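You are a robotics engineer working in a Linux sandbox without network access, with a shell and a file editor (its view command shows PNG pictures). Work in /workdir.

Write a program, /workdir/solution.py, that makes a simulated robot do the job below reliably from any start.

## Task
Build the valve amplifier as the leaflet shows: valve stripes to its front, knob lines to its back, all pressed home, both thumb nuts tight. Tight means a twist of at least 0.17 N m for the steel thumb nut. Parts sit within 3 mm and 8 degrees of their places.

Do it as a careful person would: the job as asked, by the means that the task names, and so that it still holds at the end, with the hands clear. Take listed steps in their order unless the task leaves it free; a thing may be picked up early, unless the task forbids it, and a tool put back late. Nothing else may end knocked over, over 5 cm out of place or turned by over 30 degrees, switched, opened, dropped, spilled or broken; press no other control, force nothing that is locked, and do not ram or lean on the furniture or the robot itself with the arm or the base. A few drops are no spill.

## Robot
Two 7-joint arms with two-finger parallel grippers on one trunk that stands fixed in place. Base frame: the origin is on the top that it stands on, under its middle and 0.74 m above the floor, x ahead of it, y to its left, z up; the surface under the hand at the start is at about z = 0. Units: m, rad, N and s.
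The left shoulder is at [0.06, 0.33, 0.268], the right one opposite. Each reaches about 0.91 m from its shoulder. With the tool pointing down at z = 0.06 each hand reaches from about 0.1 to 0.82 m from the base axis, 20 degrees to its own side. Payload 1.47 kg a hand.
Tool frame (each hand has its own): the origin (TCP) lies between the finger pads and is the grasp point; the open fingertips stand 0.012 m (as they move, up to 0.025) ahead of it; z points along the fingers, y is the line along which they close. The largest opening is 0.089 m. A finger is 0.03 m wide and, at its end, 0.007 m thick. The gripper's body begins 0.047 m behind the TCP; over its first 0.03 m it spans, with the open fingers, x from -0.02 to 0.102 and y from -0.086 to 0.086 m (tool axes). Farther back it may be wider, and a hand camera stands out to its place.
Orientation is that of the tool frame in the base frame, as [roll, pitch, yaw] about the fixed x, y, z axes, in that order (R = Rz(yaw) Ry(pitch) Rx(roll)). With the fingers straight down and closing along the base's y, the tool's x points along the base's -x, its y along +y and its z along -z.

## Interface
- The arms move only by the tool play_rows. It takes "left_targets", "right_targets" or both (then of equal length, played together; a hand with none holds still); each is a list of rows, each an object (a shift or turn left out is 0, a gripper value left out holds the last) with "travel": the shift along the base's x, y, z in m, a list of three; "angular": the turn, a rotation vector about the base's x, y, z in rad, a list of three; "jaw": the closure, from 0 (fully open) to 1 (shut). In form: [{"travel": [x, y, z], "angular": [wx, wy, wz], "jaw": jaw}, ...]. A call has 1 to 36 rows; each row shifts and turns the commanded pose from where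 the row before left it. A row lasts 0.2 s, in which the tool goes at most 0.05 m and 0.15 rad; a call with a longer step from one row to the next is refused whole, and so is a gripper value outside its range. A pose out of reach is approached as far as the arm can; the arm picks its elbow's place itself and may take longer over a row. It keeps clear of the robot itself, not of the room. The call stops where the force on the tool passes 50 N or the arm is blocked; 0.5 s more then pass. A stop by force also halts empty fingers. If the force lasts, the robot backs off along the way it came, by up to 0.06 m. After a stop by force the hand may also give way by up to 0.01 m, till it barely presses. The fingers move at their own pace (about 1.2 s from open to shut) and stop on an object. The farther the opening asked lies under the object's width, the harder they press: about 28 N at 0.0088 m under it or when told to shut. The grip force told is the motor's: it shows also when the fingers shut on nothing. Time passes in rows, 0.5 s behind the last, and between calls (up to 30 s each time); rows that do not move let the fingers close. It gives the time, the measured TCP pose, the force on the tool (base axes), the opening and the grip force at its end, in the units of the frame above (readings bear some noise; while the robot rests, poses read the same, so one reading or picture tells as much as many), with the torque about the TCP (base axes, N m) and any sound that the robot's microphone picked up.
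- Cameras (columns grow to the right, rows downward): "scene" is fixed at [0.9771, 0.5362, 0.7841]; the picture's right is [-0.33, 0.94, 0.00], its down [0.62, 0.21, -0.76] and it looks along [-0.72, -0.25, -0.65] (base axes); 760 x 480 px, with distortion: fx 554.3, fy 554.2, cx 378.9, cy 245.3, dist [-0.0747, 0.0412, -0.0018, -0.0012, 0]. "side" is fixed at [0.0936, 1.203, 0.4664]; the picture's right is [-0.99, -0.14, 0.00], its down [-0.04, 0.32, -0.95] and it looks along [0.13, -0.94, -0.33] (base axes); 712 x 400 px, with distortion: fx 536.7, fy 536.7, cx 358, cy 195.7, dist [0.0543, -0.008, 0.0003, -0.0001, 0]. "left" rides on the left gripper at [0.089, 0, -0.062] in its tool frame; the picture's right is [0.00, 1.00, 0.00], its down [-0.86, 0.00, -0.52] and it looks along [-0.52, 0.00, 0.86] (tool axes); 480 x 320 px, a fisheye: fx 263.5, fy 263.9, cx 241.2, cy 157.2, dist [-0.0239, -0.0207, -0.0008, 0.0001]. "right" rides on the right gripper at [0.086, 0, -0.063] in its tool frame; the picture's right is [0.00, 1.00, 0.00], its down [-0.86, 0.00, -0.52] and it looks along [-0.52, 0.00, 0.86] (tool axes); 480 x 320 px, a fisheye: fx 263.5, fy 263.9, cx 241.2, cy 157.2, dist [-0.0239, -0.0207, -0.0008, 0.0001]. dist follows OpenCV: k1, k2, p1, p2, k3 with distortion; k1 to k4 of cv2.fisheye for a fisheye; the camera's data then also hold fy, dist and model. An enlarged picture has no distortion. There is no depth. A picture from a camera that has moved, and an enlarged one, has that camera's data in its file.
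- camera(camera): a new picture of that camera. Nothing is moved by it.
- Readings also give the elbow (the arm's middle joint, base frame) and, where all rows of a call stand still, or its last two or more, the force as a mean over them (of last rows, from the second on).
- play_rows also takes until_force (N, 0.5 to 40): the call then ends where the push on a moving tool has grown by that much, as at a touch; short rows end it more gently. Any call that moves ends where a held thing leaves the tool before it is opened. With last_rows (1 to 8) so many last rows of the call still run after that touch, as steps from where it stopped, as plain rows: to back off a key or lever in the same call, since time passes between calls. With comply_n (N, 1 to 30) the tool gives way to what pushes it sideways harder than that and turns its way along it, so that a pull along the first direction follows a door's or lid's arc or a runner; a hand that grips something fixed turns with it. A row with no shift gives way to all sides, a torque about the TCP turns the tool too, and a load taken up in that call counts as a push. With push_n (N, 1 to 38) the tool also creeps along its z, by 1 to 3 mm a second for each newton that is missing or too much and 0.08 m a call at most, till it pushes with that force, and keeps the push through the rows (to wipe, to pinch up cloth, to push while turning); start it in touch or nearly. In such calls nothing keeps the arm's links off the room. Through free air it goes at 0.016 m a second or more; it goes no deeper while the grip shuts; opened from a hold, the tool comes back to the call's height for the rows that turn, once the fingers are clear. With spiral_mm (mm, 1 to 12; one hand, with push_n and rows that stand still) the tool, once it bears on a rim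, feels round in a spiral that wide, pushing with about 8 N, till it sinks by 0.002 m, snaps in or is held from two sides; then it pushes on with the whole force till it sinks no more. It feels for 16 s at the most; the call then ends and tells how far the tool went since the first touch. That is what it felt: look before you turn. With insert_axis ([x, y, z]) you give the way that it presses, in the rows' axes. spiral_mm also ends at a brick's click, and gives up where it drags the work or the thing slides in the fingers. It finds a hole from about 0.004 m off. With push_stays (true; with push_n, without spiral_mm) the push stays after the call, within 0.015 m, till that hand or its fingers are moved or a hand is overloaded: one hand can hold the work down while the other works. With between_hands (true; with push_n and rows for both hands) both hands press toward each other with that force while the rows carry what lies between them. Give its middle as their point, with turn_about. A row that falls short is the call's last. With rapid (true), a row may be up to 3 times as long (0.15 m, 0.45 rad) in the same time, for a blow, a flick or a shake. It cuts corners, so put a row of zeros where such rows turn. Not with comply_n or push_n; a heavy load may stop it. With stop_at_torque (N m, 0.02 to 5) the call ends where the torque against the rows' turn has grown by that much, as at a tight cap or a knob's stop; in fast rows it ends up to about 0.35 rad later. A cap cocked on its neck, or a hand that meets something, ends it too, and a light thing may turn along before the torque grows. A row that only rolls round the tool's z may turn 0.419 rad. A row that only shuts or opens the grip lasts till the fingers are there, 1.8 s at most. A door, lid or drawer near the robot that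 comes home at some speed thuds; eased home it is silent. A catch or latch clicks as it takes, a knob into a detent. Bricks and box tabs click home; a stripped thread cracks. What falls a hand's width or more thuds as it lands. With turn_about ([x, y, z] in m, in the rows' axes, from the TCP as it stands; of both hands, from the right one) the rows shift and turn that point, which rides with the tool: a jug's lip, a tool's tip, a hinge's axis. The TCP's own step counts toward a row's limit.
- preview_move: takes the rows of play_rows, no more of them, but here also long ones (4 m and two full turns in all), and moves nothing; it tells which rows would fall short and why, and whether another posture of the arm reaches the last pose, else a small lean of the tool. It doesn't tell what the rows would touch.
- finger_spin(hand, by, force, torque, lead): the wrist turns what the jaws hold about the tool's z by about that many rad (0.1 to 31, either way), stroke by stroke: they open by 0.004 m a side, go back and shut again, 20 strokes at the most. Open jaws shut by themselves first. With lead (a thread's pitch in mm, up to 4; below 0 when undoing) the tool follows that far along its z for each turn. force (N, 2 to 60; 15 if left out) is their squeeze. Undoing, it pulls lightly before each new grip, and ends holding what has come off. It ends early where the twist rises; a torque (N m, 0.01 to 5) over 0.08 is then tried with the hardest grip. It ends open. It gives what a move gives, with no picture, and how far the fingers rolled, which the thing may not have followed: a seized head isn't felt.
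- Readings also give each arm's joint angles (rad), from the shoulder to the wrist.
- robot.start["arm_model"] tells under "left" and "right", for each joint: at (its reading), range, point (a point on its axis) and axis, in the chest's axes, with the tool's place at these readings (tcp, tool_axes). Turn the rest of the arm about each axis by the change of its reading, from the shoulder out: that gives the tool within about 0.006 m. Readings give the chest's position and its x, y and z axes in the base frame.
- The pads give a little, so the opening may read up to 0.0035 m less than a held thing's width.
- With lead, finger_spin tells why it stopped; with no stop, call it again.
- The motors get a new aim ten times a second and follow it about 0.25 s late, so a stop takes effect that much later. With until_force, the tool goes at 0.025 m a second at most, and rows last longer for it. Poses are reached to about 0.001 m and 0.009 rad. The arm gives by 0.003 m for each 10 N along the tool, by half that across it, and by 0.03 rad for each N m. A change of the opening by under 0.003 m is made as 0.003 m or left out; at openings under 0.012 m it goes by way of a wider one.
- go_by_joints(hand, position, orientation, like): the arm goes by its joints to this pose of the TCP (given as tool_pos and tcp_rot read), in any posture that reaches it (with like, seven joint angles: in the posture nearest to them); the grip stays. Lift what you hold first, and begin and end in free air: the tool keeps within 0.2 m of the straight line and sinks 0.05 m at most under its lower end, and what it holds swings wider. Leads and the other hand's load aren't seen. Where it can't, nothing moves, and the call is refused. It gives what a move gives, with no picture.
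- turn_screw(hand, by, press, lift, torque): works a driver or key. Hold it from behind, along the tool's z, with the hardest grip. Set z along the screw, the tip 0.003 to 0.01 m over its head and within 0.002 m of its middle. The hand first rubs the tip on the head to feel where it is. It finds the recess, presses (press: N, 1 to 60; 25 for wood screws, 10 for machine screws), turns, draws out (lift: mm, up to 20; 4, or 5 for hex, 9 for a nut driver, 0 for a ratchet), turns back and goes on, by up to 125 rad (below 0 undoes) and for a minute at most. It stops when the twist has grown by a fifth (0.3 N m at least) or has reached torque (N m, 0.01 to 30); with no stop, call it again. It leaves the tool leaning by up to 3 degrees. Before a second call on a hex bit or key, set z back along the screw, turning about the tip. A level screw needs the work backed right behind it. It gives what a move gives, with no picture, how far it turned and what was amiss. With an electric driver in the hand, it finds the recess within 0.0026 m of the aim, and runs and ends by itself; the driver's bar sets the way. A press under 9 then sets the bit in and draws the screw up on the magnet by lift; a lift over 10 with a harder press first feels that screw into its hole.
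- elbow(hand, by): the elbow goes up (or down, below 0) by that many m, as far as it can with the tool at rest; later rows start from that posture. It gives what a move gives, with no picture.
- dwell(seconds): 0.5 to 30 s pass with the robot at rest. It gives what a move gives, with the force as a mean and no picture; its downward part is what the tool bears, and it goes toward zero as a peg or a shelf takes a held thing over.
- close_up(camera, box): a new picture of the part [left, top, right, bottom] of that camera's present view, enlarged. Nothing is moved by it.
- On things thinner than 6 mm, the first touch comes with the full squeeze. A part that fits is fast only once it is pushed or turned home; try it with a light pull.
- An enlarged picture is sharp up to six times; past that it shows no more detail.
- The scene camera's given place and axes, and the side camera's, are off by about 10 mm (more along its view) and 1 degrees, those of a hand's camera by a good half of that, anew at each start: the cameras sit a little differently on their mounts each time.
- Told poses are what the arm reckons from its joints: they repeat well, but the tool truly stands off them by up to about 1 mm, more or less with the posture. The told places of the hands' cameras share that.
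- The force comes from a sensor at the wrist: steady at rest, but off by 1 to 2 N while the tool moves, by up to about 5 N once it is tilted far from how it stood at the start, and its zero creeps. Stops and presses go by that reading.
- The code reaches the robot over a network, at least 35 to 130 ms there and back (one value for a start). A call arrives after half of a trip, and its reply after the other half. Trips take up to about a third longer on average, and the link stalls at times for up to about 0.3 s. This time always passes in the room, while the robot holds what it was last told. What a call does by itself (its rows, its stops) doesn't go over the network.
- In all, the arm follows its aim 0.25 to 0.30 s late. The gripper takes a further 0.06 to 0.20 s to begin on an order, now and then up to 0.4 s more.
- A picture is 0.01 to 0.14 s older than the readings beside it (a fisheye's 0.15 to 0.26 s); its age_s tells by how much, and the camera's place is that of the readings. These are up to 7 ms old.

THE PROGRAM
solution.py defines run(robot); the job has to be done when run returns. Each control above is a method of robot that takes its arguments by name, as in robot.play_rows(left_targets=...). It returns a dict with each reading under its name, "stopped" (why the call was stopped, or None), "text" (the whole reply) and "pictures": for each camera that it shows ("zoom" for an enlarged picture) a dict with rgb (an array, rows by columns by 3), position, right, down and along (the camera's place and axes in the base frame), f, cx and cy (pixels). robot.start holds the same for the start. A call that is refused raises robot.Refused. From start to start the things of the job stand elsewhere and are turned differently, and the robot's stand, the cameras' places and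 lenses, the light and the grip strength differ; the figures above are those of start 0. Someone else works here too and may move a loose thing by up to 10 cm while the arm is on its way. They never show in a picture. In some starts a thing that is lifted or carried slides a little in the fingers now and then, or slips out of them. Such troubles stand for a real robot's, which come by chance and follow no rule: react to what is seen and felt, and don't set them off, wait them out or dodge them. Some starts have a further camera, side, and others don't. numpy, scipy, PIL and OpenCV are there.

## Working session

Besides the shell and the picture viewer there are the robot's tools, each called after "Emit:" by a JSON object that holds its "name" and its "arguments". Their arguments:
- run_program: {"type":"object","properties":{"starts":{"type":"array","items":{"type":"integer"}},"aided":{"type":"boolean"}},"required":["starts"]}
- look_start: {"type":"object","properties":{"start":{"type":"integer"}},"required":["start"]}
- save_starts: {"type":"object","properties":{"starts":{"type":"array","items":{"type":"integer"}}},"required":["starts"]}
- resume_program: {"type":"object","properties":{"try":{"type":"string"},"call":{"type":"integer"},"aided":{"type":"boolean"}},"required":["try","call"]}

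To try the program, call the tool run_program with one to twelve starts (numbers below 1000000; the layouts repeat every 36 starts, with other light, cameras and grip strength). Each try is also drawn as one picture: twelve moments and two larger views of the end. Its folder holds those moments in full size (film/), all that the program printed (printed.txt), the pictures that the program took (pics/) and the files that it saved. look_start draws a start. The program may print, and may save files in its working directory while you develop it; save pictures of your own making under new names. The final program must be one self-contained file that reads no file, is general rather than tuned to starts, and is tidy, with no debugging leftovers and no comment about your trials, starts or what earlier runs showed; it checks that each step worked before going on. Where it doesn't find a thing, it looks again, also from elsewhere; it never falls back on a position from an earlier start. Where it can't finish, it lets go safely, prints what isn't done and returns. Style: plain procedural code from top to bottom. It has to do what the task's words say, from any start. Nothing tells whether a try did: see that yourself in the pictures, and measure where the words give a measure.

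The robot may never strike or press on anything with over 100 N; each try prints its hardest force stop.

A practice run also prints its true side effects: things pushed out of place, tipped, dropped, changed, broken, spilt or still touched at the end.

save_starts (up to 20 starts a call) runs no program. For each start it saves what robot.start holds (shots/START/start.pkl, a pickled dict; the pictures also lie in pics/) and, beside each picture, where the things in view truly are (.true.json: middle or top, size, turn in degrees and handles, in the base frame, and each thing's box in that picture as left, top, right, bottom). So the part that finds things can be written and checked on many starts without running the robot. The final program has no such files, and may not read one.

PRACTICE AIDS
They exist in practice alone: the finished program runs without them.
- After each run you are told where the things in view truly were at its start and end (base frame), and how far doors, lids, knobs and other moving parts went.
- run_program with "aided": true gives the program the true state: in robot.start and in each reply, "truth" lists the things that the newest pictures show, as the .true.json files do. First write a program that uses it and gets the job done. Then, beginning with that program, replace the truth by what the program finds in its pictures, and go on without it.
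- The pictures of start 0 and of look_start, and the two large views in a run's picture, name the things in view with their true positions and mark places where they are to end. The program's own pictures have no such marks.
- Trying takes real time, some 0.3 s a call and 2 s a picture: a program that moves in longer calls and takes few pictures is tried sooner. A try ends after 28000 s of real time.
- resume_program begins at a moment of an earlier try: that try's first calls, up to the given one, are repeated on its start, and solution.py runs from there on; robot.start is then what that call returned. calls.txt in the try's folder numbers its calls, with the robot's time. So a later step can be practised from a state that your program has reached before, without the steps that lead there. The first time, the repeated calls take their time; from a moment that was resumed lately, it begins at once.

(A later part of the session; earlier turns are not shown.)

Emit:
{"name": "run_program", "arguments": {"starts": [40,41], "aided": true}}

```text
start 40: the program crashed; ended at 145 s after 100 calls; force stops 0; side effects: va knob0 is still touched; picture: runs/013_start40/film.png
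truly, at the start (base frame, m): amplifier chassis middle [0.281, 0.214, 0.085], turned -95.0 degrees; valve shield middle [0.387, 0.568, 0.042], turned 88.0 degrees; valve shield middle [0.507, 0.511, 0.019], turned -93.0 degrees; valve guard middle [0.315, -0.169, 0.031], turned 0.0 degrees; short valve middle [0.209, 0.45, 0.047], turned -65.0 degrees; short valve middle [0.285, 0.54, 0.047], turned -120.0 degrees; tall valve middle [0.21, 0.54, 0.055], turned -80.0 degrees; tall valve middle [0.355, 0.495, 0.055], turned -105.0 degrees; fat valve middle [0.284, 0.45, 0.058], turned -55.0 degrees; cream knob middle [0.216, -0.033, 0.018], turned -60.0 degrees; cream knob middle [0.215, -0.093, 0.018], turned -110.0 degrees; cream knob middle [0.296, -0.033, 0.018], turned -130.0 degrees; red lamp cap middle [0.295, -0.093, 0.018], turned -90.0 degrees; steel thumb nut middle [0.401, -0.019, 0.018], turned -126.0 degrees; steel thumb nut middle [0.399, -0.103, 0.018], turned 4.0 degrees; amplifier leaflet middle [0.596, 0.178, 0.133], turned -92.0 degrees
truly, at the end (base frame, m): amplifier chassis middle [0.281, 0.214, 0.085], turned -95.0 degrees; valve shield middle [0.387, 0.568, 0.042], turned 88.0 degrees; valve shield middle [0.507, 0.511, 0.019], turned -93.0 degrees; valve guard middle [0.315, -0.169, 0.031], turned 0.0 degrees; short valve middle [0.209, 0.45, 0.047], turned -65.0 degrees; short valve middle [0.285, 0.54, 0.047], turned -120.0 degrees; tall valve middle [0.21, 0.54, 0.055], turned -80.0 degrees; tall valve middle [0.355, 0.495, 0.055], turned -105.0 degrees; fat valve middle [0.284, 0.45, 0.058], turned -55.0 degrees; cream knob middle [0.222, 0.228, 0.11], turned -90.0 degrees; cream knob middle [0.215, -0.093, 0.018], turned -110.0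 degrees; cream knob middle [0.229, 0.325, 0.064], turned -95.0 degrees; red lamp cap middle [0.295, -0.093, 0.018], turned -90.0 degrees; steel thumb nut middle [0.401, -0.019, 0.018], turned -126.0 degrees; steel thumb nut middle [0.399, -0.103, 0.018], turned 4.0 degrees; valve board middle [0.315, 0.495, 0.011], turned -90.0 degrees
Traceback (most recent call last):
  File "solution.py", line 604, in run
    try: do(*step)
         ~~^^^^^^^
  File "solution.py", line 560, in do
    travel(hand, hover, gpsi)
    ~~~~~~^^^^^^^^^^^^^^^^^^^
  File "solution.py", line 402, in travel
    move(hand, [(start, *now), (end, psi, lean), (p, psi, lean)], width=width)
    ~~~~^^^^^^^^^^^^^^^^^^^^^^^^^^^^^^^^^^^^^^^^^^^^^^^^^^^^^^^^^^^^^^^^^^^^^^
  File "solution.py", line 258, in move
    raise Setback(f"the {hand} hand fell short")
<run_path>.Setback: the right hand fell short

During handling of the above exception, another exception occurred:

Traceback (most recent call last):
  File "solution.py", line 644, in run
    _run(robot)
    ~~~~^^^^^^^
  File "solution.py", line 610, in run
    S.held[hand] = None; rise(hand, .3); set_fingers(hand, OPEN); snapshot(hand)
                         ~~~~^^^^^^^^^^
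  File "solution.py", line 264, in rise
    move(hand, [(np.r_[p[:2], height], *attitude(hand))], pace, settle=False)
    ~~~~^^^^^^^^^^^^^^^^^^^^^^^^^^^^^^^^^^^^^^^^^^^^^^^^^^^^^^^^^^^^^^^^^^^^^
  File "solution.py", line 258, in move
    raise Setback(f"the {hand} hand fell short")
<run_path>.Setback: the right hand fell short

start 41: the program crashed; ended at 214 s after 141 calls; force stops 0; side effects: none; picture: runs/013_start41/film.png
truly, at the start (base frame, m): amplifier chassis middle [0.331, -0.06, 0.085], turned -80.0 degrees; valve shield middle [0.458, 0.129, 0.02], turned -175.0 degrees; valve shield middle [0.602, 0.374, 0.033], turned 12.0 degrees; valve guard middle [0.367, -0.414, 0.031], turned 1.0 degrees; short valve middle [0.261, 0.22, 0.047], turned -64.0 degrees; short valve middle [0.334, 0.312, 0.047], turned -119.0 degrees; tall valve middle [0.259, 0.31, 0.055], turned -79.0 degrees; tall valve middle [0.405, 0.268, 0.055], turned -104.0 degrees; fat valve middle [0.336, 0.222, 0.058], turned -54.0 degrees; cream knob middle [0.278, -0.293, 0.018], turned -64.0 degrees; cream knob middle [0.283, -0.344, 0.018], turned -156.0 degrees; cream knob middle [0.345, -0.28, 0.018], turned -129.0 degrees; red lamp cap middle [0.346, -0.34, 0.018], turned -89.0 degrees; steel thumb nut middle [0.465, -0.277, 0.018], turned -89.0 degrees; steel thumb nut middle [0.466, -0.337, 0.018], turned -89.0 degrees; blue synth lead middle [0.436, -0.518, 0.002]
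truly, at the end (base frame, m): amplifier chassis middle [0.331, -0.06, 0.085], turned -80.0 degrees; valve shield middle [0.458, 0.129, 0.02], turned -175.0 degrees; valve shield middle [0.602, 0.374, 0.033], turned 12.0 degrees; valve guard middle [0.367, -0.414, 0.031], turned 1.0 degrees; short valve middle [0.261, 0.22, 0.047], turned -64.0 degrees; short valve middle [0.334, 0.312, 0.047], turned -119.0 degrees; tall valve middle [0.259, 0.31, 0.055], turned -79.0 degrees; tall valve middle [0.405, 0.268, 0.055], turned -104.0 degrees; fat valve middle [0.336, 0.222, 0.058], turned -54.0 degrees; cream knob middle [0.261, -0.019, 0.064], turned -80.0 degrees; cream knob middle [0.27, -0.071, 0.064], turned -78.0 degrees; cream knob middle [0.252, 0.033, 0.064], turned -81.0 degrees; red lamp cap middle [0.283, -0.147, 0.064], turned -53.0 degrees; steel thumb nut middle [0.465, -0.277, 0.018], turned -89.0 degrees; steel thumb nut middle [0.466, -0.337, 0.018], turned -89.0 degrees; valve board middle [0.365, 0.267, 0.011], turned -89.0 degrees
Traceback (most recent call last):
  File "solution.py", line 604, in run
    try: do(*step)
         ~~^^^^^^^
  File "solution.py", line 542, in do
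    travel(hand, a + UP * lift, psi, width=d['width'] + .02)
    ~~~~~~^^^^^^^^^^^^^^^^^^^^^^^^^^^^^^^^^^^^^^^^^^^^^^^^^^
  File "solution.py", line 402, in travel
    move(hand, [(start, *now), (end, psi, lean), (p, psi, lean)], width=width)
    ~~~~^^^^^^^^^^^^^^^^^^^^^^^^^^^^^^^^^^^^^^^^^^^^^^^^^^^^^^^^^^^^^^^^^^^^^^
  File "solution.py", line 258, in move
    raise Setback(f"the {hand} hand fell short")
<run_path>.Setback: the right hand fell short

During handling of the above exception, another exception occurred:

Traceback (most recent call last):
  File "solution.py", line 644, in run
    _run(robot)
    ~~~~^^^^^^^
  File "solution.py", line 610, in run
    S.held[hand] = None; rise(hand, .3); set_fingers(hand, OPEN); snapshot(hand)
                         ~~~~^^^^^^^^^^
  File "solution.py", line 264, in rise
    move(hand, [(np.r_[p[:2], height], *attitude(hand))], pace, settle=False)
    ~~~~^^^^^^^^^^^^^^^^^^^^^^^^^^^^^^^^^^^^^^^^^^^^^^^^^^^^^^^^^^^^^^^^^^^^^
  File "solution.py", line 258, in move
    raise Setback(f"the {hand} hand fell short")
<run_path>.Setback: the right hand fell short
```

```bash
cd /workdir; ls; wc -l src/*
```

```text
ba.py
base.py
feat.py
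mont.py
pics
runs
shots
solution.py
src
start0
tab.py
v
  474 src/a_core.py
  137 src/aided.py
   35 src/dev.py
  646 total
```

```bash
cd /workdir; cat src/a_core.py
```

```text
"""Builds the valve amplifier in the leaflet's order, guided by the hand cameras and by touch."""
from types import SimpleNamespace

import cv2
import numpy as np
from scipy.optimize import least_squares
from scipy.spatial.transform import Rotation

HANDS = ("left", "right")
UP = np.array([0.0, 0.0, 1.0])
OPEN = 0.0889
CAMERA_TILT = 0.544

# The chassis frame lies on the table under the middle socket, x along the sockets, y to the back.
# A part's frame lies in the middle of its foot, z along its axis, and ends parallel to the chassis.
DECK = 0.052
SOCKET_TOP = 0.065
SOCKETS = (-0.104, -0.052, 0.0, 0.052, 0.104)
FRONT_ROW = -0.062
POSTS = (-0.145, 0.145)
POST_TOP = 0.169
BOARD = 0.009

# height, radius: outer size; width: between the fingers; grip: the TCP's height over the foot;
# entry: how far over its seat the part first meets the chassis.
PARTS = {
    "knob": dict(height=0.018, radius=0.0135, width=0.0215, grip=0.029, entry=0.012),
    "cap": dict(height=0.018, radius=0.0105, width=0.0207, grip=0.0275, entry=0.010),
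    "short": dict(height=0.074, radius=0.016, width=0.0281, grip=0.064, entry=0.013),
    "tall": dict(height=0.090, radius=0.016, width=0.0293, grip=0.078, entry=0.013),
    "fat": dict(height=0.096, radius=0.019, width=0.037, grip=0.078, entry=0.013),
    "shield": dict(height=0.066, radius=0.0195, width=0.0384, grip=0.054, entry=0.076),
    "guard": dict(height=0.012, radius=0.022, width=0.0441, grip=0.019, entry=0.015),
    "nut": dict(height=0.017, radius=0.0125, width=0.0246, grip=0.029, entry=0.006),
}
VALVES = ("short", "tall", "fat")

STEPS = (
    ("GAIN knob", "knob", (SOCKETS[0], FRONT_ROW, 0.055)),
    ("TONE knob", "knob", (SOCKETS[1], FRONT_ROW, 0.055)),
    ("VOLUME knob", "knob", (SOCKETS[2], FRONT_ROW, 0.055)),
    ("lamp cap", "cap", (0.078, FRONT_ROW, 0.055)),
    ("first short valve", "short", (SOCKETS[0], 0.0, 0.053)),
    ("second short valve", "short", (SOCKETS[1], 0.0, 0.053)),
    ("first shield", "shield", (SOCKETS[0], 0.0, DECK)),
    ("second shield", "shield", (SOCKETS[1], 0.0, DECK)),
    ("first tall valve", "tall", (SOCKETS[2], 0.0, 0.053)),
    ("second tall valve", "tall", (SOCKETS[3], 0.0, 0.053)),
    ("fat valve", "fat", (SOCKETS[4], 0.0, 0.053)),
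    ("valve guard", "guard", (0.0, 0.0, 0.155)),
    ("left thumb nut", "nut", (POSTS[0], 0.0, 0.164)),
    ("right thumb nut", "nut", (POSTS[1], 0.0, 0.164)),
)

S = SimpleNamespace()


class Setback(Exception):
    """A step did not go as planned and has to be begun again."""


# ---------------------------------------------------------------- geometry

def wrap(angle):
    return (angle + np.pi) % (2 * np.pi) - np.pi


def turn(vector):
    return Rotation.from_rotvec(vector).as_matrix()


def unit(v):
    return v / (np.linalg.norm(v, axis=-1, keepdims=True) + 1e-12)


def heading(v):
    return np.arctan2(v[1], v[0])


def compass(angle):
    return np.array([np.cos(angle), np.sin(angle), 0.0])


def orient(psi, lean=0.0):
    """Tool axes with the fingers down and the camera toward psi; a lean above 0 lifts the camera."""
    return turn(UP * psi) @ np.diag([1.0, -1.0, -1.0]) @ turn([0.0, lean, 0.0])


def thing(kind, p, R, **more):
    return dict(kind=kind, p=np.array(p, float), R=np.array(R, float), **more)


def place_of(frame, local):
    return frame["p"] + np.asarray(local) @ frame["R"].T


def middle(part):
    return place_of(part, UP * PARTS[part["kind"]]["height"] / 2)


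def apart(a, b):
    return np.linalg.norm((a - b)[..., :2], axis=-1)


# ---------------------------------------------------------------- the arms

def begin(robot):
    S.robot, S.now = robot, robot.start
    S.arms = robot.start["arm_model"]
    S.chest = np.array(robot.start["chest position"])
    S.shoulder = {h: S.chest + S.arms[h]["point"][0] for h in HANDS}
    S.aim = {h: tool(h) for h in HANDS}
    S.lens, S.mount, S.trim = {}, {}, {}
    for hand in HANDS:
        picture = robot.start["pictures"][hand]
        p, R = tool(hand)
        S.lens[hand] = picture
        S.mount[hand] = ((picture["position"] - p) @ R, R.T @ axes_of(picture))
        S.trim[hand] = np.zeros(6)
    S.calibrated, S.parked = set(), set()
    S.chassis = S.leaflet = None
    S.loose, S.fitted = [], []
    S.held = {h: None for h in HANDS}


def act(control, **arguments):
    try:
        reply = getattr(S.robot, control)(**arguments)
    except S.robot.Refused as refusal:
        raise Setback(f"{control} was refused: {refusal}")
    if "left_tool_pos" in reply:
        S.now = reply
    return reply


def tool(hand):
    return (np.array(S.now[hand + "_tool_pos"]),
            Rotation.from_euler("xyz", S.now[hand + "_tcp_rot"]).as_matrix())


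def opening(hand):
    return S.now[hand + "_gripper_width"]


def side(hand):
    return 1.0 if hand == "left" else -1.0


def bearing(hand, p):
    return heading(p - S.shoulder[hand])


def wrist_turn(hand, p, psi):
    return wrap(psi - bearing(hand, p))


def attitude(hand):
    """The present heading, counted on as the wrist is wound, and the present lean."""
    p, R = S.aim[hand]
    wound = bearing(hand, p) + side(hand) * S.now[hand + "_joint angles"][6]
    psi = heading(R[:, 1]) + np.pi / 2
    return wound + wrap(psi - wound), np.arctan2(R[:, 2] @ compass(psi), -R[2, 2])


def forward(hand, q):
    arm = S.arms[hand]
    R, shift, axes, points = np.eye(3), S.chest, [], []
    for axis, point, change in zip(np.array(arm["axis"]), np.array(arm["point"]), q - arm["at"]):
        axes.append(R @ axis)
        points.append(R @ point + shift)
        joint = turn(axis * change)
        shift, R = shift + R @ (point - joint @ point), R @ joint
    p = R @ arm["tcp"] + shift
    return p, R @ np.array(arm["tool_axes"]).T, np.vstack([np.cross(axes, p - points).T, np.transpose(axes)])


def posture(hand, p, psi, lean):
    """Joint angles for a pose with the elbow up, and whether they reach it."""
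    q = np.array([-side(hand) * bearing(hand, p), 0, 0, 1.5, 0, 1.5, side(hand) * wrist_turn(hand, p, psi)])
    low, high = np.array(S.arms[hand]["range"]).T
    goal = orient(psi, lean)
    for _ in range(40):
        at, R, jacobian = forward(hand, q)
        miss = np.r_[p - at, Rotation.from_matrix(goal @ R.T).as_rotvec()]
        if np.linalg.norm(miss) < 1e-3:
            return q, True
        jacobian[:, 2] *= 0.2
        step = jacobian.T @ np.linalg.solve(jacobian @ jacobian.T + 1e-4 * np.eye(6), miss) * [1, 1, 0.2, 1, 1, 1, 1]
        q = np.clip(q + step * min(1.0, 0.4 / abs(step).max()), low + 0.05, high - 0.05)
    return q, False


def play(hand, rows, **options):
    """Plays rows and keeps track of the commanded pose."""
    p, R = S.aim[hand]
    for row in rows:
        p, R = p + row.get("travel", 0.0), turn(row.get("angular", np.zeros(3))) @ R
    reply = act("play_rows", **{hand + "_targets": rows}, **options)
    at, axes = tool(hand)
    astray = np.linalg.norm(at - p) > 0.0025 or Rotation.from_matrix(axes @ R.T).magnitude() > 0.02
    S.aim[hand] = (at, axes) if reply["stopped"] or astray or "push_n" in options else (p, R)
    return reply


def closure(width):
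    return float(np.clip(1 - width / OPEN, 0, 1))


def set_fingers(hand, width):
    return play(hand, [{"jaw": closure(width)}])


def rest(hand, rows=2):
    return play(hand, [{}] * rows)


def poses_between(hand, start, goals, pace):
    """Poses, one a row, from start through the goals (p, psi, lean), easing in and out of each leg."""
    p0, psi0, lean0 = start
    poses = []
    for p, psi, lean in goals:
        psi = bearing(hand, p) + wrist_turn(hand, p, psi)
        span = max(np.linalg.norm(p - p0) / pace, np.hypot(psi - psi0, lean - lean0) / 0.14)
        count = int(np.ceil(span + min(span, 1.0)))
        steps = np.minimum(np.minimum(np.arange(count) + 1, count - np.arange(count)), 2)
        for s in np.cumsum(steps) / max(steps.sum(), 1):
            poses.append((p0 + s * (p - p0), psi0 + s * (psi - psi0), lean0 + s * (lean - lean0)))
        p0, psi0, lean0 = p, psi, lean
    return poses


def rows_through(hand, poses):
    p0, R0 = S.aim[hand]
    rows = []
    for p, psi, lean in poses:
        R = orient(psi, lean)
        angular = Rotation.from_matrix(R @ R0.T).as_rotvec()
        parts = int(max(np.linalg.norm(p - p0) / 0.0499, np.linalg.norm(angular) / 0.1499)) + 1
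        rows += [{"travel": ((p - p0) / parts).tolist(), "angular": (angular / parts).tolist()}] * parts
        p0, R0 = p, R
    return rows


def move(hand, goals, pace=0.045, width=None, settle=True):
    """Moves along straight legs and makes sure of the arrival."""
    rows = rows_through(hand, poses_between(hand, (S.aim[hand][0], *attitude(hand)), goals, pace))
    rows += [{}] * (2 if settle or not rows else 0)
    if width is not None:
        rows[0] = dict(rows[0], jaw=closure(width))
    S.parked.discard(hand)
    for first in range(0, len(rows), 36):
        stopped = play(hand, rows[first:first + 36])["stopped"]
        if stopped:
            raise Setback(f"the {hand} hand was stopped: {stopped}")
    p, psi, lean = goals[-1]
    at, R = tool(hand)
    if np.linalg.norm(at - p) > 0.005 or Rotation.from_matrix(R @ orient(psi, lean).T).magnitude() > 0.04:
        raise Setback(f"the {hand} hand fell short")


def rise(hand, height, pace=0.045):
    p = S.aim[hand][0]
    if p[2] < height - 0.001:
        move(hand, [(np.r_[p[:2], height], *attitude(hand))], pace, settle=False)


def feel_along(hand, shift, force=3.0, step=0.002):
    """Moves until it touches something; tells whether it did."""
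    count = int(np.clip(np.ceil(np.linalg.norm(shift) / step), 1, 36))
    return bool(play(hand, [{"travel": (shift / count).tolist()}] * count, until_force=force)["stopped"])


def swing(hand, p, psi, lean=0.0):
    """Goes high above the table by the joints, which also sets the elbow upright."""
    rise(hand, 0.3)
    act("go_by_joints", hand=hand, position=[float(v) for v in p], like=posture(hand, p, psi, lean)[0].tolist(),
        orientation=Rotation.from_matrix(orient(psi, lean)).as_euler("xyz").tolist())
    S.aim[hand] = tool(hand)
    S.parked.discard(hand)


def park(hand):
    if hand not in S.parked:
        azimuth = side(hand) * 1.15
        swing(hand, S.shoulder[hand] + 0.3 * compass(azimuth) + 0.08 * UP, azimuth)
        S.parked.add(hand)


def take_turn(hand):
    """Only one arm is over the work at a time."""
    park(HANDS[1 - HANDS.index(hand)])


# ---------------------------------------------------------------- keeping clear

def hand_boxes(width):
    """The gripper as boxes (low and high corners) in the tool frame, for y above 0."""
    tip = fingertip(width)
    w = width / 2
    knuckle = np.interp(width, [0, 0.029, 0.049, OPEN], [0.050, 0.065, 0.073, 0.086])
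    return np.array([
        [[-0.016, w, tip - 0.040], [0.016, w + 0.007, tip]],
        [[-0.009, w, tip - 0.045], [0.009, w + 0.014, tip - 0.009]],
        [[-0.015, w, tip - 0.065], [0.015, w + 0.021, tip - 0.040]],
        [[-0.009, 0, tip - 0.090], [0.009, (w + 0.021 + knuckle) / 2, tip - 0.050]],
        [[-0.009, 0, tip - 0.110], [0.009, knuckle, tip - 0.058]],
        [[-0.026, 0, -0.100], [0.028, 0.052, -0.042]],
        [[-0.038, 0, -0.200], [0.038, 0.054, -0.090]],
        [[-0.055, 0, -0.300], [0.055, 0.060, -0.160]],
        [[-0.056, 0, -0.125], [0.000, 0.018, -0.075]],
        [[0.070, 0, -0.105], [0.110, 0.016, -0.060]],
        [[0.030, 0, -0.125], [0.090, 0.008, -0.085]]])


def fingertip(width):
    return np.interp(width, [0, 0.03, 0.05, 0.07, OPEN], [0.025, 0.0245, 0.0225, 0.0185, 0.012])


def block(low, high, step=0.006):
    """Points on the top and sides of a box."""
    axes = [np.linspace(a, b, int((b - a) / step) + 2) for a, b in zip(low, high)]
    points = np.stack(np.meshgrid(*axes), -1).reshape(-1, 3)
    return points[(points == high).any(1) | (points[:, :2] == low[:2]).any(1)]


def column(x, y, radius, low, high, step=0.006):
    """Points on an upright cylinder."""
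    around = np.linspace(0, 2 * np.pi, max(8, int(7 * radius / step)), endpoint=False)
    rings = [(radius, z) for z in np.linspace(low, high, int((high - low) / step) + 2)]
    rings += [(r, z) for r in np.arange(0, radius, 1.5 * step) for z in (low, high)]
    return np.vstack([np.c_[x + r * np.cos(around), y + r * np.sin(around), around * 0 + z] for r, z in rings])


def build_hulls():
    hulls = {kind: column(0, 0, part["radius"], 0, part["height"]) for kind, part in PARTS.items()}
    hulls["guard"] = np.vstack([block([-0.16, -0.022, 0], [0.16, 0.022, 0.003]),
                                block([-0.125, -0.022, 0], [0.125, 0.022, 0.012])])
    hulls["chassis"] = np.vstack(
        [block([-0.16, -0.095, 0], [0.16, 0.095, DECK], 0.008),
         block([-0.107, 0.046, DECK], [-0.033, 0.095, 0.105]), block([0.024, 0.046, DECK], [0.112, 0.095, 0.105]),
         column(0.13, FRONT_ROW, 0.012, DECK, 0.078), column(0.078, FRONT_ROW, 0.005, DECK, 0.065)]
        + [column(x, 0, 0.017, DECK, SOCKET_TOP) for x in SOCKETS]
        + [column(x, FRONT_ROW, 0.003, DECK, 0.066) for x in SOCKETS[:3]]
        + [column(x, 0, 0.006, DECK, 0.155, 0.004) for x in POSTS]
        + [column(x, 0, 0.003, 0.155, POST_TOP, 0.004) for x in POSTS])
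    across, along = (v.ravel() for v in np.meshgrid(np.linspace(-0.21, 0.21, 43), np.linspace(0, 1, 33)))
    hulls["leaflet"] = np.c_[across, along * 0.175, along * 0.265]
    hulls["shoulder"] = np.vstack([column(0, 0, 0.062, 0, 0.17, 0.01), column(0, 0, 0.07, 0.17, 0.34, 0.01)])
    return hulls


HULLS = build_hulls()


def obstacles(but=()):
    """Points on everything known to stand on the table."""
    things = [S.chassis, S.leaflet] + S.loose + [seated(kind, seat) for _, kind, seat in S.fitted]
    clouds = [place_of(t, HULLS[t["kind"]]) for t in things if t and not any(t is b for b in but)]
    posts = [HULLS["shoulder"] + np.r_[p[:2], 0] for p in (*S.shoulder.values(), S.chest)]
    return np.vstack(clouds + posts).astype(np.float32)


def seated(kind, seat):
    return thing(kind, place_of(S.chassis, seat), S.chassis["R"])


def clearance(cloud, p, psi, lean, width, load=None):
    """The least gap between the cloud and the hand with its load; 0.03 m counts as plenty."""
    R = orient(psi, lean)
    local = (cloud[apart(cloud, p) < (0.2 if abs(lean) < 0.2 else 0.34)] - p) @ R
    local[:, 1] = abs(local[:, 1])
    boxes = hand_boxes(width)
    if load:
        hull = place_of(load, HULLS[load["kind"]])
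        boxes = np.r_[boxes, [[hull.min(0), hull.max(0)]]]
    local = local[((local > boxes[:, 0].min(0) - 0.03) & (local < boxes[:, 1].max(0) + 0.03)).all(1)]
    boxes[:, 0, 1] = np.where(boxes[:, 0, 1] > 0, boxes[:, 0, 1], -1.0)
    beyond = np.maximum(boxes[:, None, 0] - local, local - boxes[:, None, 1])
    gaps = np.linalg.norm(np.maximum(beyond, 0), axis=2) + np.minimum(beyond.max(2), 0)
    return gaps.min(initial=0.03)


def travel(hand, p, psi, lean=0.0, width=None, but=()):
    """Goes up, across and down to a pose, no higher than it takes to clear everything."""
    take_turn(hand)
    load = S.held[hand]
    if load is None and (hand in S.parked or abs(S.now[hand + "_joint angles"][2]) > 0.9):
        swing(hand, np.r_[p[:2], max(p[2], 0.32)], psi, lean)
    cloud = obstacles(but)
    here = S.aim[hand][0]
    now = attitude(hand)
    span = max(opening(hand), width or 0)
    for height in np.arange(min(max(here[2], p[2]), 0.36), 0.37, 0.015):
        start, end = np.r_[here[:2], max(height, here[2])], np.r_[p[:2], max(height, p[2])]
        if here[2] > p[2] + 0.03 and height < here[2] + 0.001:
            end[2] = (here[2] + p[2]) / 2
        poses = poses_between(hand, (start, *now), [(end, psi, lean)], 0.015)
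        need = min(0.012, clearance(cloud, start, *now, span, load) - 0.001,
                   clearance(cloud, end, psi, lean, span, load) - 0.001)
        if all(clearance(cloud, *pose, span, load) >= max(need, 0.004) for pose in poses):
            break
    move(hand, [(start, *now), (end, psi, lean), (p, psi, lean)], width=width)


def strain(hand, p, psi):
    """How awkward an upright pose is for an arm: 0 is easy, 1 is at its limit."""
    out = apart(p, S.shoulder[hand])
    limit = 0.076 + np.sqrt(max(0.652 ** 2 - (p[2] + 0.247 - S.shoulder[hand][2]) ** 2, 0))
    return max(0.0, (out - limit + 0.1) / 0.08, (0.22 - out) / 0.09, (abs(wrist_turn(hand, p, psi)) - 2.4) / 0.5)


# ---------------------------------------------------------------- the hand cameras

def axes_of(picture):
    return np.c_[picture["right"], picture["down"], picture["along"]]


def trimmed(p, R, trim):
    return p + R @ trim[:3], R @ turn(trim[3:])


def camera_at(hand, p, R):
    """The hand's camera, as a picture without pixels, with the tool at this pose."""
    offset, axes = S.mount[hand]
    at, axes = trimmed(p + R @ offset, R @ axes, S.trim[hand])
    lens = S.lens[hand]
    return dict(at=at, axes=axes, f=lens["f"], fy=lens["fy"], cx=lens["cx"], cy=lens["cy"], dist=lens["dist"])


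def project(view, points):
    d = (points - view["at"].astype(points.dtype)) @ view["axes"].astype(points.dtype)
    if view["dist"] is None:
        scale = 1 / np.maximum(d[..., 2], 1e-3)
    else:
        r = np.hypot(d[..., 0], d[..., 1]) + 1e-9
        t = np.arctan2(r, d[..., 2])
        k = [float(v) for v in view["dist"]]
        tt = np.minimum(t * t, 1.7)
        scale = t * (1 + tt * (k[0] + tt * (k[1] + tt * (k[2] + tt * k[3])))) / r
    return np.stack([view["f"] * scale * d[..., 0] + view["cx"], view["fy"] * scale * d[..., 1] + view["cy"]], -1)


def snapshot(hand, box=None):
    """A picture of the hand's camera, or of a part of its view."""
    if box is None:
        picture = act("camera", camera=hand)["pictures"][hand]
    else:
        picture = act("close_up", camera=hand, box=[int(v) for v in box])["pictures"]["zoom"]
    told = (np.array(picture["position"]), axes_of(picture))
    at, axes = trimmed(*told, S.trim[hand])
    R = told[1] @ S.mount[hand][1].T
    return dict(at=at, axes=axes, told=told, hand=hand, rgb=picture["rgb"], opening=opening(hand),
                tool=dict(p=told[0] - R @ S.mount[hand][0], R=R), f=float(picture["f"]),
                fy=float(picture.get("fy", picture["f"])), cx=float(picture["cx"]), cy=float(picture["cy"]),
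                dist=picture["dist"] if box is None else None)


def zoom(hand, points, margin):
    """An enlarged picture that takes in the points and a margin round them."""
    view = camera_at(hand, *tool(hand))
    points = np.atleast_2d(points)
    uv = project(view, points)
    height, width = S.lens[hand]["rgb"].shape[:2]
    pad = view["f"] * margin / np.linalg.norm(points - view["at"], axis=1).min()
    half = np.clip(np.ptp(uv, axis=0).max() / 2 + pad, 36, height / 2 - 1)
    centre = np.clip((uv.min(0) + uv.max(0)) / 2, half, [width - half, height - half])
    return snapshot(hand, np.r_[centre - half, centre + half])


def viewpoint(hand, target, psi, distance, lean=CAMERA_TILT):
    """Where the TCP has to be for the camera to look at the target."""
    R = orient(psi, lean)
    offset, axes = S.mount[hand]
    return target - R @ (axes[:, 2] * distance + offset)
```

```bash
cd /workdir; cat src/aided.py; cat src/dev.py
```

```text
NAMES = {'cream knob': 'knob', 'red lamp cap': 'cap', 'short valve': 'short', 'tall valve': 'tall', 'fat valve': 'fat', 'valve shield': 'shield', 'valve guard': 'guard', 'steel thumb nut': 'nut', 'amplifier chassis': 'chassis', 'amplifier leaflet': 'leaflet'}
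def true_things(T=None):
    out = []
    for t in (T if T is not None else TRUTH['last']):
        k = NAMES.get(t['name'])
        if not k: continue
        R = turn(UP * np.radians(t['yaw'])); c = np.array(t['centre'])
        if k == 'chassis': p = c * [1, 1, 0]
        elif k == 'leaflet': p = c * [1, 1, 0] - R[:, 1] * .0965
        else:
            if t['tilt'] > 30: R = R @ turn([0, np.radians(t['tilt']), 0])
            p = c - R[:, 2] * PARTS[k]['height'] / 2
        out.append(thing(k, p, R, tilt=t['tilt']))
    return out
def absorb(skip=None):
    for t in true_things():
        if t['kind'] == 'chassis':
            if S.chassis and apart(S.chassis['p'], t['p']) > .002: log('CHASSIS MOVED', S.chassis['p'], t['p'])
            S.chassis = t
        elif t['kind'] == 'leaflet': S.leaflet = t
        elif middle(t)[2] < .062 and not any(apart(middle(t), middle(o)) < .012 for o in S.loose): S.loose.append(t)
def survey():
    for hand, y in (('right', -.35), ('right', -.05), ('left', .25), ('left', .55)):
        take_turn(hand)
        p = viewpoint(hand, np.array([.40, y, 0]), 0, .42)
        swing(hand, p, 0, CAMERA_TILT); rest(hand)
        S.tag = 'survey'
        snapshot(hand); absorb()
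        for u in (55, 235):
            for v in (0, 130):
                snapshot(hand, [u, v, u + 190, v + 190]); absorb()
def calibrate(hand):
    c = place_of(S.chassis, [0, 0, SOCKET_TOP]); az = bearing(hand, c); S.tag = 'calib'
    for psi, z in ((-2.1, .25), (-2.1, .14), (0, .14), (2.1, .14), (2.1, .25), (0, .25)):
        p = np.r_[c[:2], z] - compass(az + psi) * (.04 if z > .2 else 0)
        travel(hand, p, az + psi, 0, width=OPEN); rest(hand)
        zoom(hand, place_of(S.chassis, [[-.052, 0, SOCKET_TOP], [.052, 0, SOCKET_TOP]]), .03)
    S.calibrated.add(hand)
def choose(part, kind, seat):
    d = PARTS[kind]; goal = seated(kind, seat); cloud = obstacles([part]); best = None
    a, b = part['p'] + UP * d['grip'], goal['p'] + UP * d['grip']
    angles = np.radians(np.arange(0, 360, 10)); yaw, gyaw = heading(part['R'][:, 0]), heading(goal['R'][:, 0])
    ca = np.array([clearance(cloud, a, yaw + x, 0, d['width'] + .016) for x in angles]); cb = np.array([clearance(cloud, b, gyaw + x, 0, d['width'] + .008) for x in angles])
    for hand in HANDS:
        sa = np.array([strain(hand, a + .05 * UP, yaw + x) for x in angles]); sb = np.array([strain(hand, b + .05 * UP, gyaw + x) for x in angles])
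        A = np.maximum(0, .012 - ca) * 300 + sa ** 2 * 2 + (sa > 1) * 10; B = np.maximum(0, .012 - cb) * 300 + sb ** 2 * 2 + (sb > 1) * 10
        C = A[:, None] + B[None] + .15 * abs(wrist_turn(hand, a, yaw + angles)[:, None] - wrist_turn(hand, b, gyaw + angles)[None]) + .3 * (hand in S.parked)
        if kind in VALVES or kind == 'knob': C = C + (1 - np.eye(36)) * 1e3
        if kind in VALVES: C = C + 3 * np.maximum(0, abs(wrap(angles + np.pi / 2)) - .9)[:, None]
        if kind == 'guard':
            ok = np.isin(np.arange(36), (0, 18)); C = C + (1 - np.outer(ok, ok)) * 1e3
        i, j = np.unravel_index(C.argmin(), C.shape)
        if best is None or C[i, j] < best[0]: best = (C[i, j], hand, yaw + angles[i], gyaw + angles[j], ca[i], cb[j], sa[i], sb[j])
    log('choose', kind, *best); return best[1:4]
def nearest(kind, p):
    T = [t for t in true_things() if t['kind'] == kind]
    return min(T, key=lambda t: np.linalg.norm(t['p'] - p)) if T else None
def do(name, kind, seat):
    d = PARTS[kind]
    C = [t for t in S.loose if t['kind'] == kind and t['R'][2, 2] > .9]
    if not C: log('NO PART', name); return
    part = max(C, key=lambda t: middle(t)[2] * 0 - apart(t['p'], S.chassis['p']))
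    for k in range(3):
        hand, psi, gpsi = choose(part, kind, seat)
        a = part['p'] + UP * d['grip']; lift = max(.045, d['height'] - d['grip'] + .05)
        travel(hand, a + UP * lift, psi, width=d['width'] + .02)
        S.tag = ('pick', kind)
        if kind == 'guard': snapshot(hand)
        zoom(hand, place_of(part, [[0, 0, 0], [0, 0, d['height']]]), d['radius'] + (.018 if kind != 'guard' else .04))
        t = nearest(kind, part['p'])
        if t is not None and np.linalg.norm(t['p'] - part['p']) < .003: break
        rise(hand, .28); rest(hand); S.tag = 'refind'; snapshot(hand)
        T = [t for t in true_things() if t['kind'] == kind and middle(t)[2] < .062 and not any(o is not part and apart(o['p'], t['p']) < .003 for o in S.loose)]
        log('MOVED', name, part['p'], [(t['p'].round(3).tolist(), t['tilt']) for t in T])
        if not T: return
        part.update(min(T, key=lambda t: apart(t['p'], part['p'])))
    if feel_along(hand, -UP * lift, 5, .004): log('BUMP at pick', name)
    set_fingers(hand, 0)
    if abs(opening(hand) - d['width']) > .004: log('BAD GRIP', name, opening(hand)); set_fingers(hand, .06); rise(hand, .25); return
    S.loose = [t for t in S.loose if t is not part]
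    p, R = tool(hand); S.held[hand] = thing(kind, (part['p'] - p) @ R, R.T @ part['R'])
    rise(hand, p[2] + .025, .01)
    hover = place_of(S.chassis, seat) + UP * (d['grip'] + d['entry'] + .02)
    travel(hand, hover, gpsi)
    for k in range(2):
        S.tag = ('held', kind); p, R = tool(hand); mine = thing(kind, p + R @ S.held[hand]['p'], R @ S.held[hand]['R'])
        zoom(hand, place_of(mine, [[0, 0, 0], [0, 0, d['height']]]), d['radius'] + (.008 if kind != 'guard' else .04)); t = nearest(kind, mine['p'])
        S.tag = ('target', kind, seat)
        zoom(hand, place_of(S.chassis, np.array(seat) + UP * d['entry']), .05); old = S.chassis; absorb()
        if apart(old['p'], S.chassis['p']) < .003: break
        travel(hand, place_of(S.chassis, seat) + UP * (d['grip'] + d['entry'] + .02), gpsi + heading(S.chassis['R'][:, 0]) - heading(old['R'][:, 0]))
    off = (t['p'] - mine['p']) @ R
    log('INHAND', name, off * 1000, 'tilt', t['tilt'], 'yaw', np.degrees(wrap(heading(t['R'][:, 0]) - heading(mine['R'][:, 0]))), 'SLID' if np.linalg.norm(off) > .003 else '')
    goal = place_of(S.chassis, seat); p, psi = S.aim[hand][0], attitude(hand)[0]
    move(hand, [(p + np.r_[(goal - t['p'])[:2], max(0, goal[2] + d['entry'] + .004 - t['p'][2]) - max(0, t['p'][2] - goal[2] - d['entry'] - .004)], psi, 0)], .01)
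    hang = p[2] - t['p'][2]
    feel_along(hand, -UP * (d['entry'] + .008), 3, .0015)
    depth = lambda: tool(hand)[0][2] - hang - goal[2]
    if kind in VALVES + ('knob', 'cap'):
        r = play(hand, [{}] * 8, push_n=25) if depth() < .004 else {'text': ''}
        if 'snap' not in r['text']: r = play(hand, [{}] * 8, push_n=25, spiral_mm=4)
        if 'snap' not in r['text']: r = play(hand, [{}] * 8, push_n=30)
        log('RESULT', name, 'snap' in r['text'], depth())
    else:
        for k in range(3):
            if depth() > .002: play(hand, [{}] * 8, push_n=8, spiral_mm=4)
        log('RESULT', name, depth())
    S.held[hand] = None
    if kind == 'nut':
        set_fingers(hand, .034); p = S.aim[hand][0]; move(hand, [(np.r_[p[:2], .198], attitude(hand)[0], 0)], .005)
        for k in range(4):
            r = act('finger_spin', hand=hand, by=31, force=15, torque=.25, lead=1.); S.aim[hand] = tool(hand)
            if r['stopped']: break
    else:
        set_fingers(hand, d['width'] + .009)
    S.fitted.append((name, kind, seat))
    rise(hand, goal[2] + d['height'] + .05, .02); rest(hand); S.tag = ('done', kind, seat)
    zoom(hand, goal + UP * d['height'] / 2, .06); t = nearest(kind, goal)
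    log('SEATED', name, (t['p'] - goal) * 1000, t['tilt'], np.degrees(wrap(heading(t['R'][:, 0]) - heading(S.chassis['R'][:, 0]))))
def run(robot):
    begin(robot)
    survey()
    if S.leaflet is None: S.leaflet = thing('leaflet', [S.chassis['p'][0] + .21, S.chassis['p'][1], 0], turn(-UP * np.pi / 2))
    for hand in ('left', 'right'):
        try: calibrate(hand)
        except Setback as e: log('SETBACK calib', e)
    for step in STEPS:
        try: do(*step)
        except Setback as e:
            log('SETBACK', step[0], e)
            for hand in HANDS:
                if hand not in S.parked:
                    S.tag = 'setback'; snapshot(hand); log('TRUTH', [(t['kind'], middle(t).round(3).tolist(), t['tilt']) for t in true_things() if t['kind'] == step[1]])
                    S.held[hand] = None; rise(hand, .3); set_fingers(hand, OPEN); snapshot(hand)
    for hand in HANDS: park(hand)


# ======== development wrapper ========
import pickle, sys, time, traceback
_LOG = open('log.txt', 'w')
_PICS = open('pics.pkl', 'wb')
_N = [0]
TRUTH = {}
def log(*a):
    print(f"[{S.now['time_s']:.0f}s c{_N[0]}]", *[np.round(x, 4).tolist() if isinstance(x, (np.ndarray, np.floating, float)) else x for x in a], file=_LOG, flush=True)
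_act, _snapshot, _run = act, snapshot, run
def act(control, **a):
    _N[0] += 1
    r = _act(control, **a)
    if 'truth' in r: TRUTH['last'] = r['truth']
    if control not in ('camera', 'close_up'):
        h = a.get('hand') or ('left' if 'left_targets' in a else 'right')
        extra = [l[:110] for l in r['text'].split('\n') if not l.startswith(('left', 'right', 'chest', 'time_s', 'stops so far'))]
        st = [f.name for f in traceback.extract_stack()[:-1] if f.name not in ('play', 'move', 'run', '<module>', '_run_code', '_run_module_as_main') and not f.name.startswith('_')]
        log(' .', '/'.join(st[-2:]), h[0], r[h + '_tool_pos'], 'F', r[h + '_wrist_force'], 'w', r[h + '_gripper_width'], 'q3,7', r[h + '_joint angles'][2], r[h + '_joint angles'][6], *extra)
    return r
def snapshot(hand, box=None):
    v = _snapshot(hand, box)
    st = [f.name for f in traceback.extract_stack()[:-1] if f.name not in ('zoom', 'run', '<module>', '_run_code', '_run_module_as_main')]
    d = dict(v, rgb=cv2.imencode('.png', v['rgb'])[1], truth=TRUTH.get('last'), tag=getattr(S, 'tag', None), stack=st, call=_N[0], time=S.now['time_s'],
             state=dict(trim=dict(S.trim), chassis=S.chassis, leaflet=S.leaflet, loose=S.loose, fitted=S.fitted, held=S.held))
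    pickle.dump(d, _PICS); _PICS.flush()
    return v
def run(robot):
    t0 = time.time()
    pickle.dump({k: v for k, v in robot.start.items()}, open('start.pkl', 'wb'))
    try:
        _run(robot)
    finally:
        log('END cpu', time.process_time(), 'real', time.time() - t0)
```

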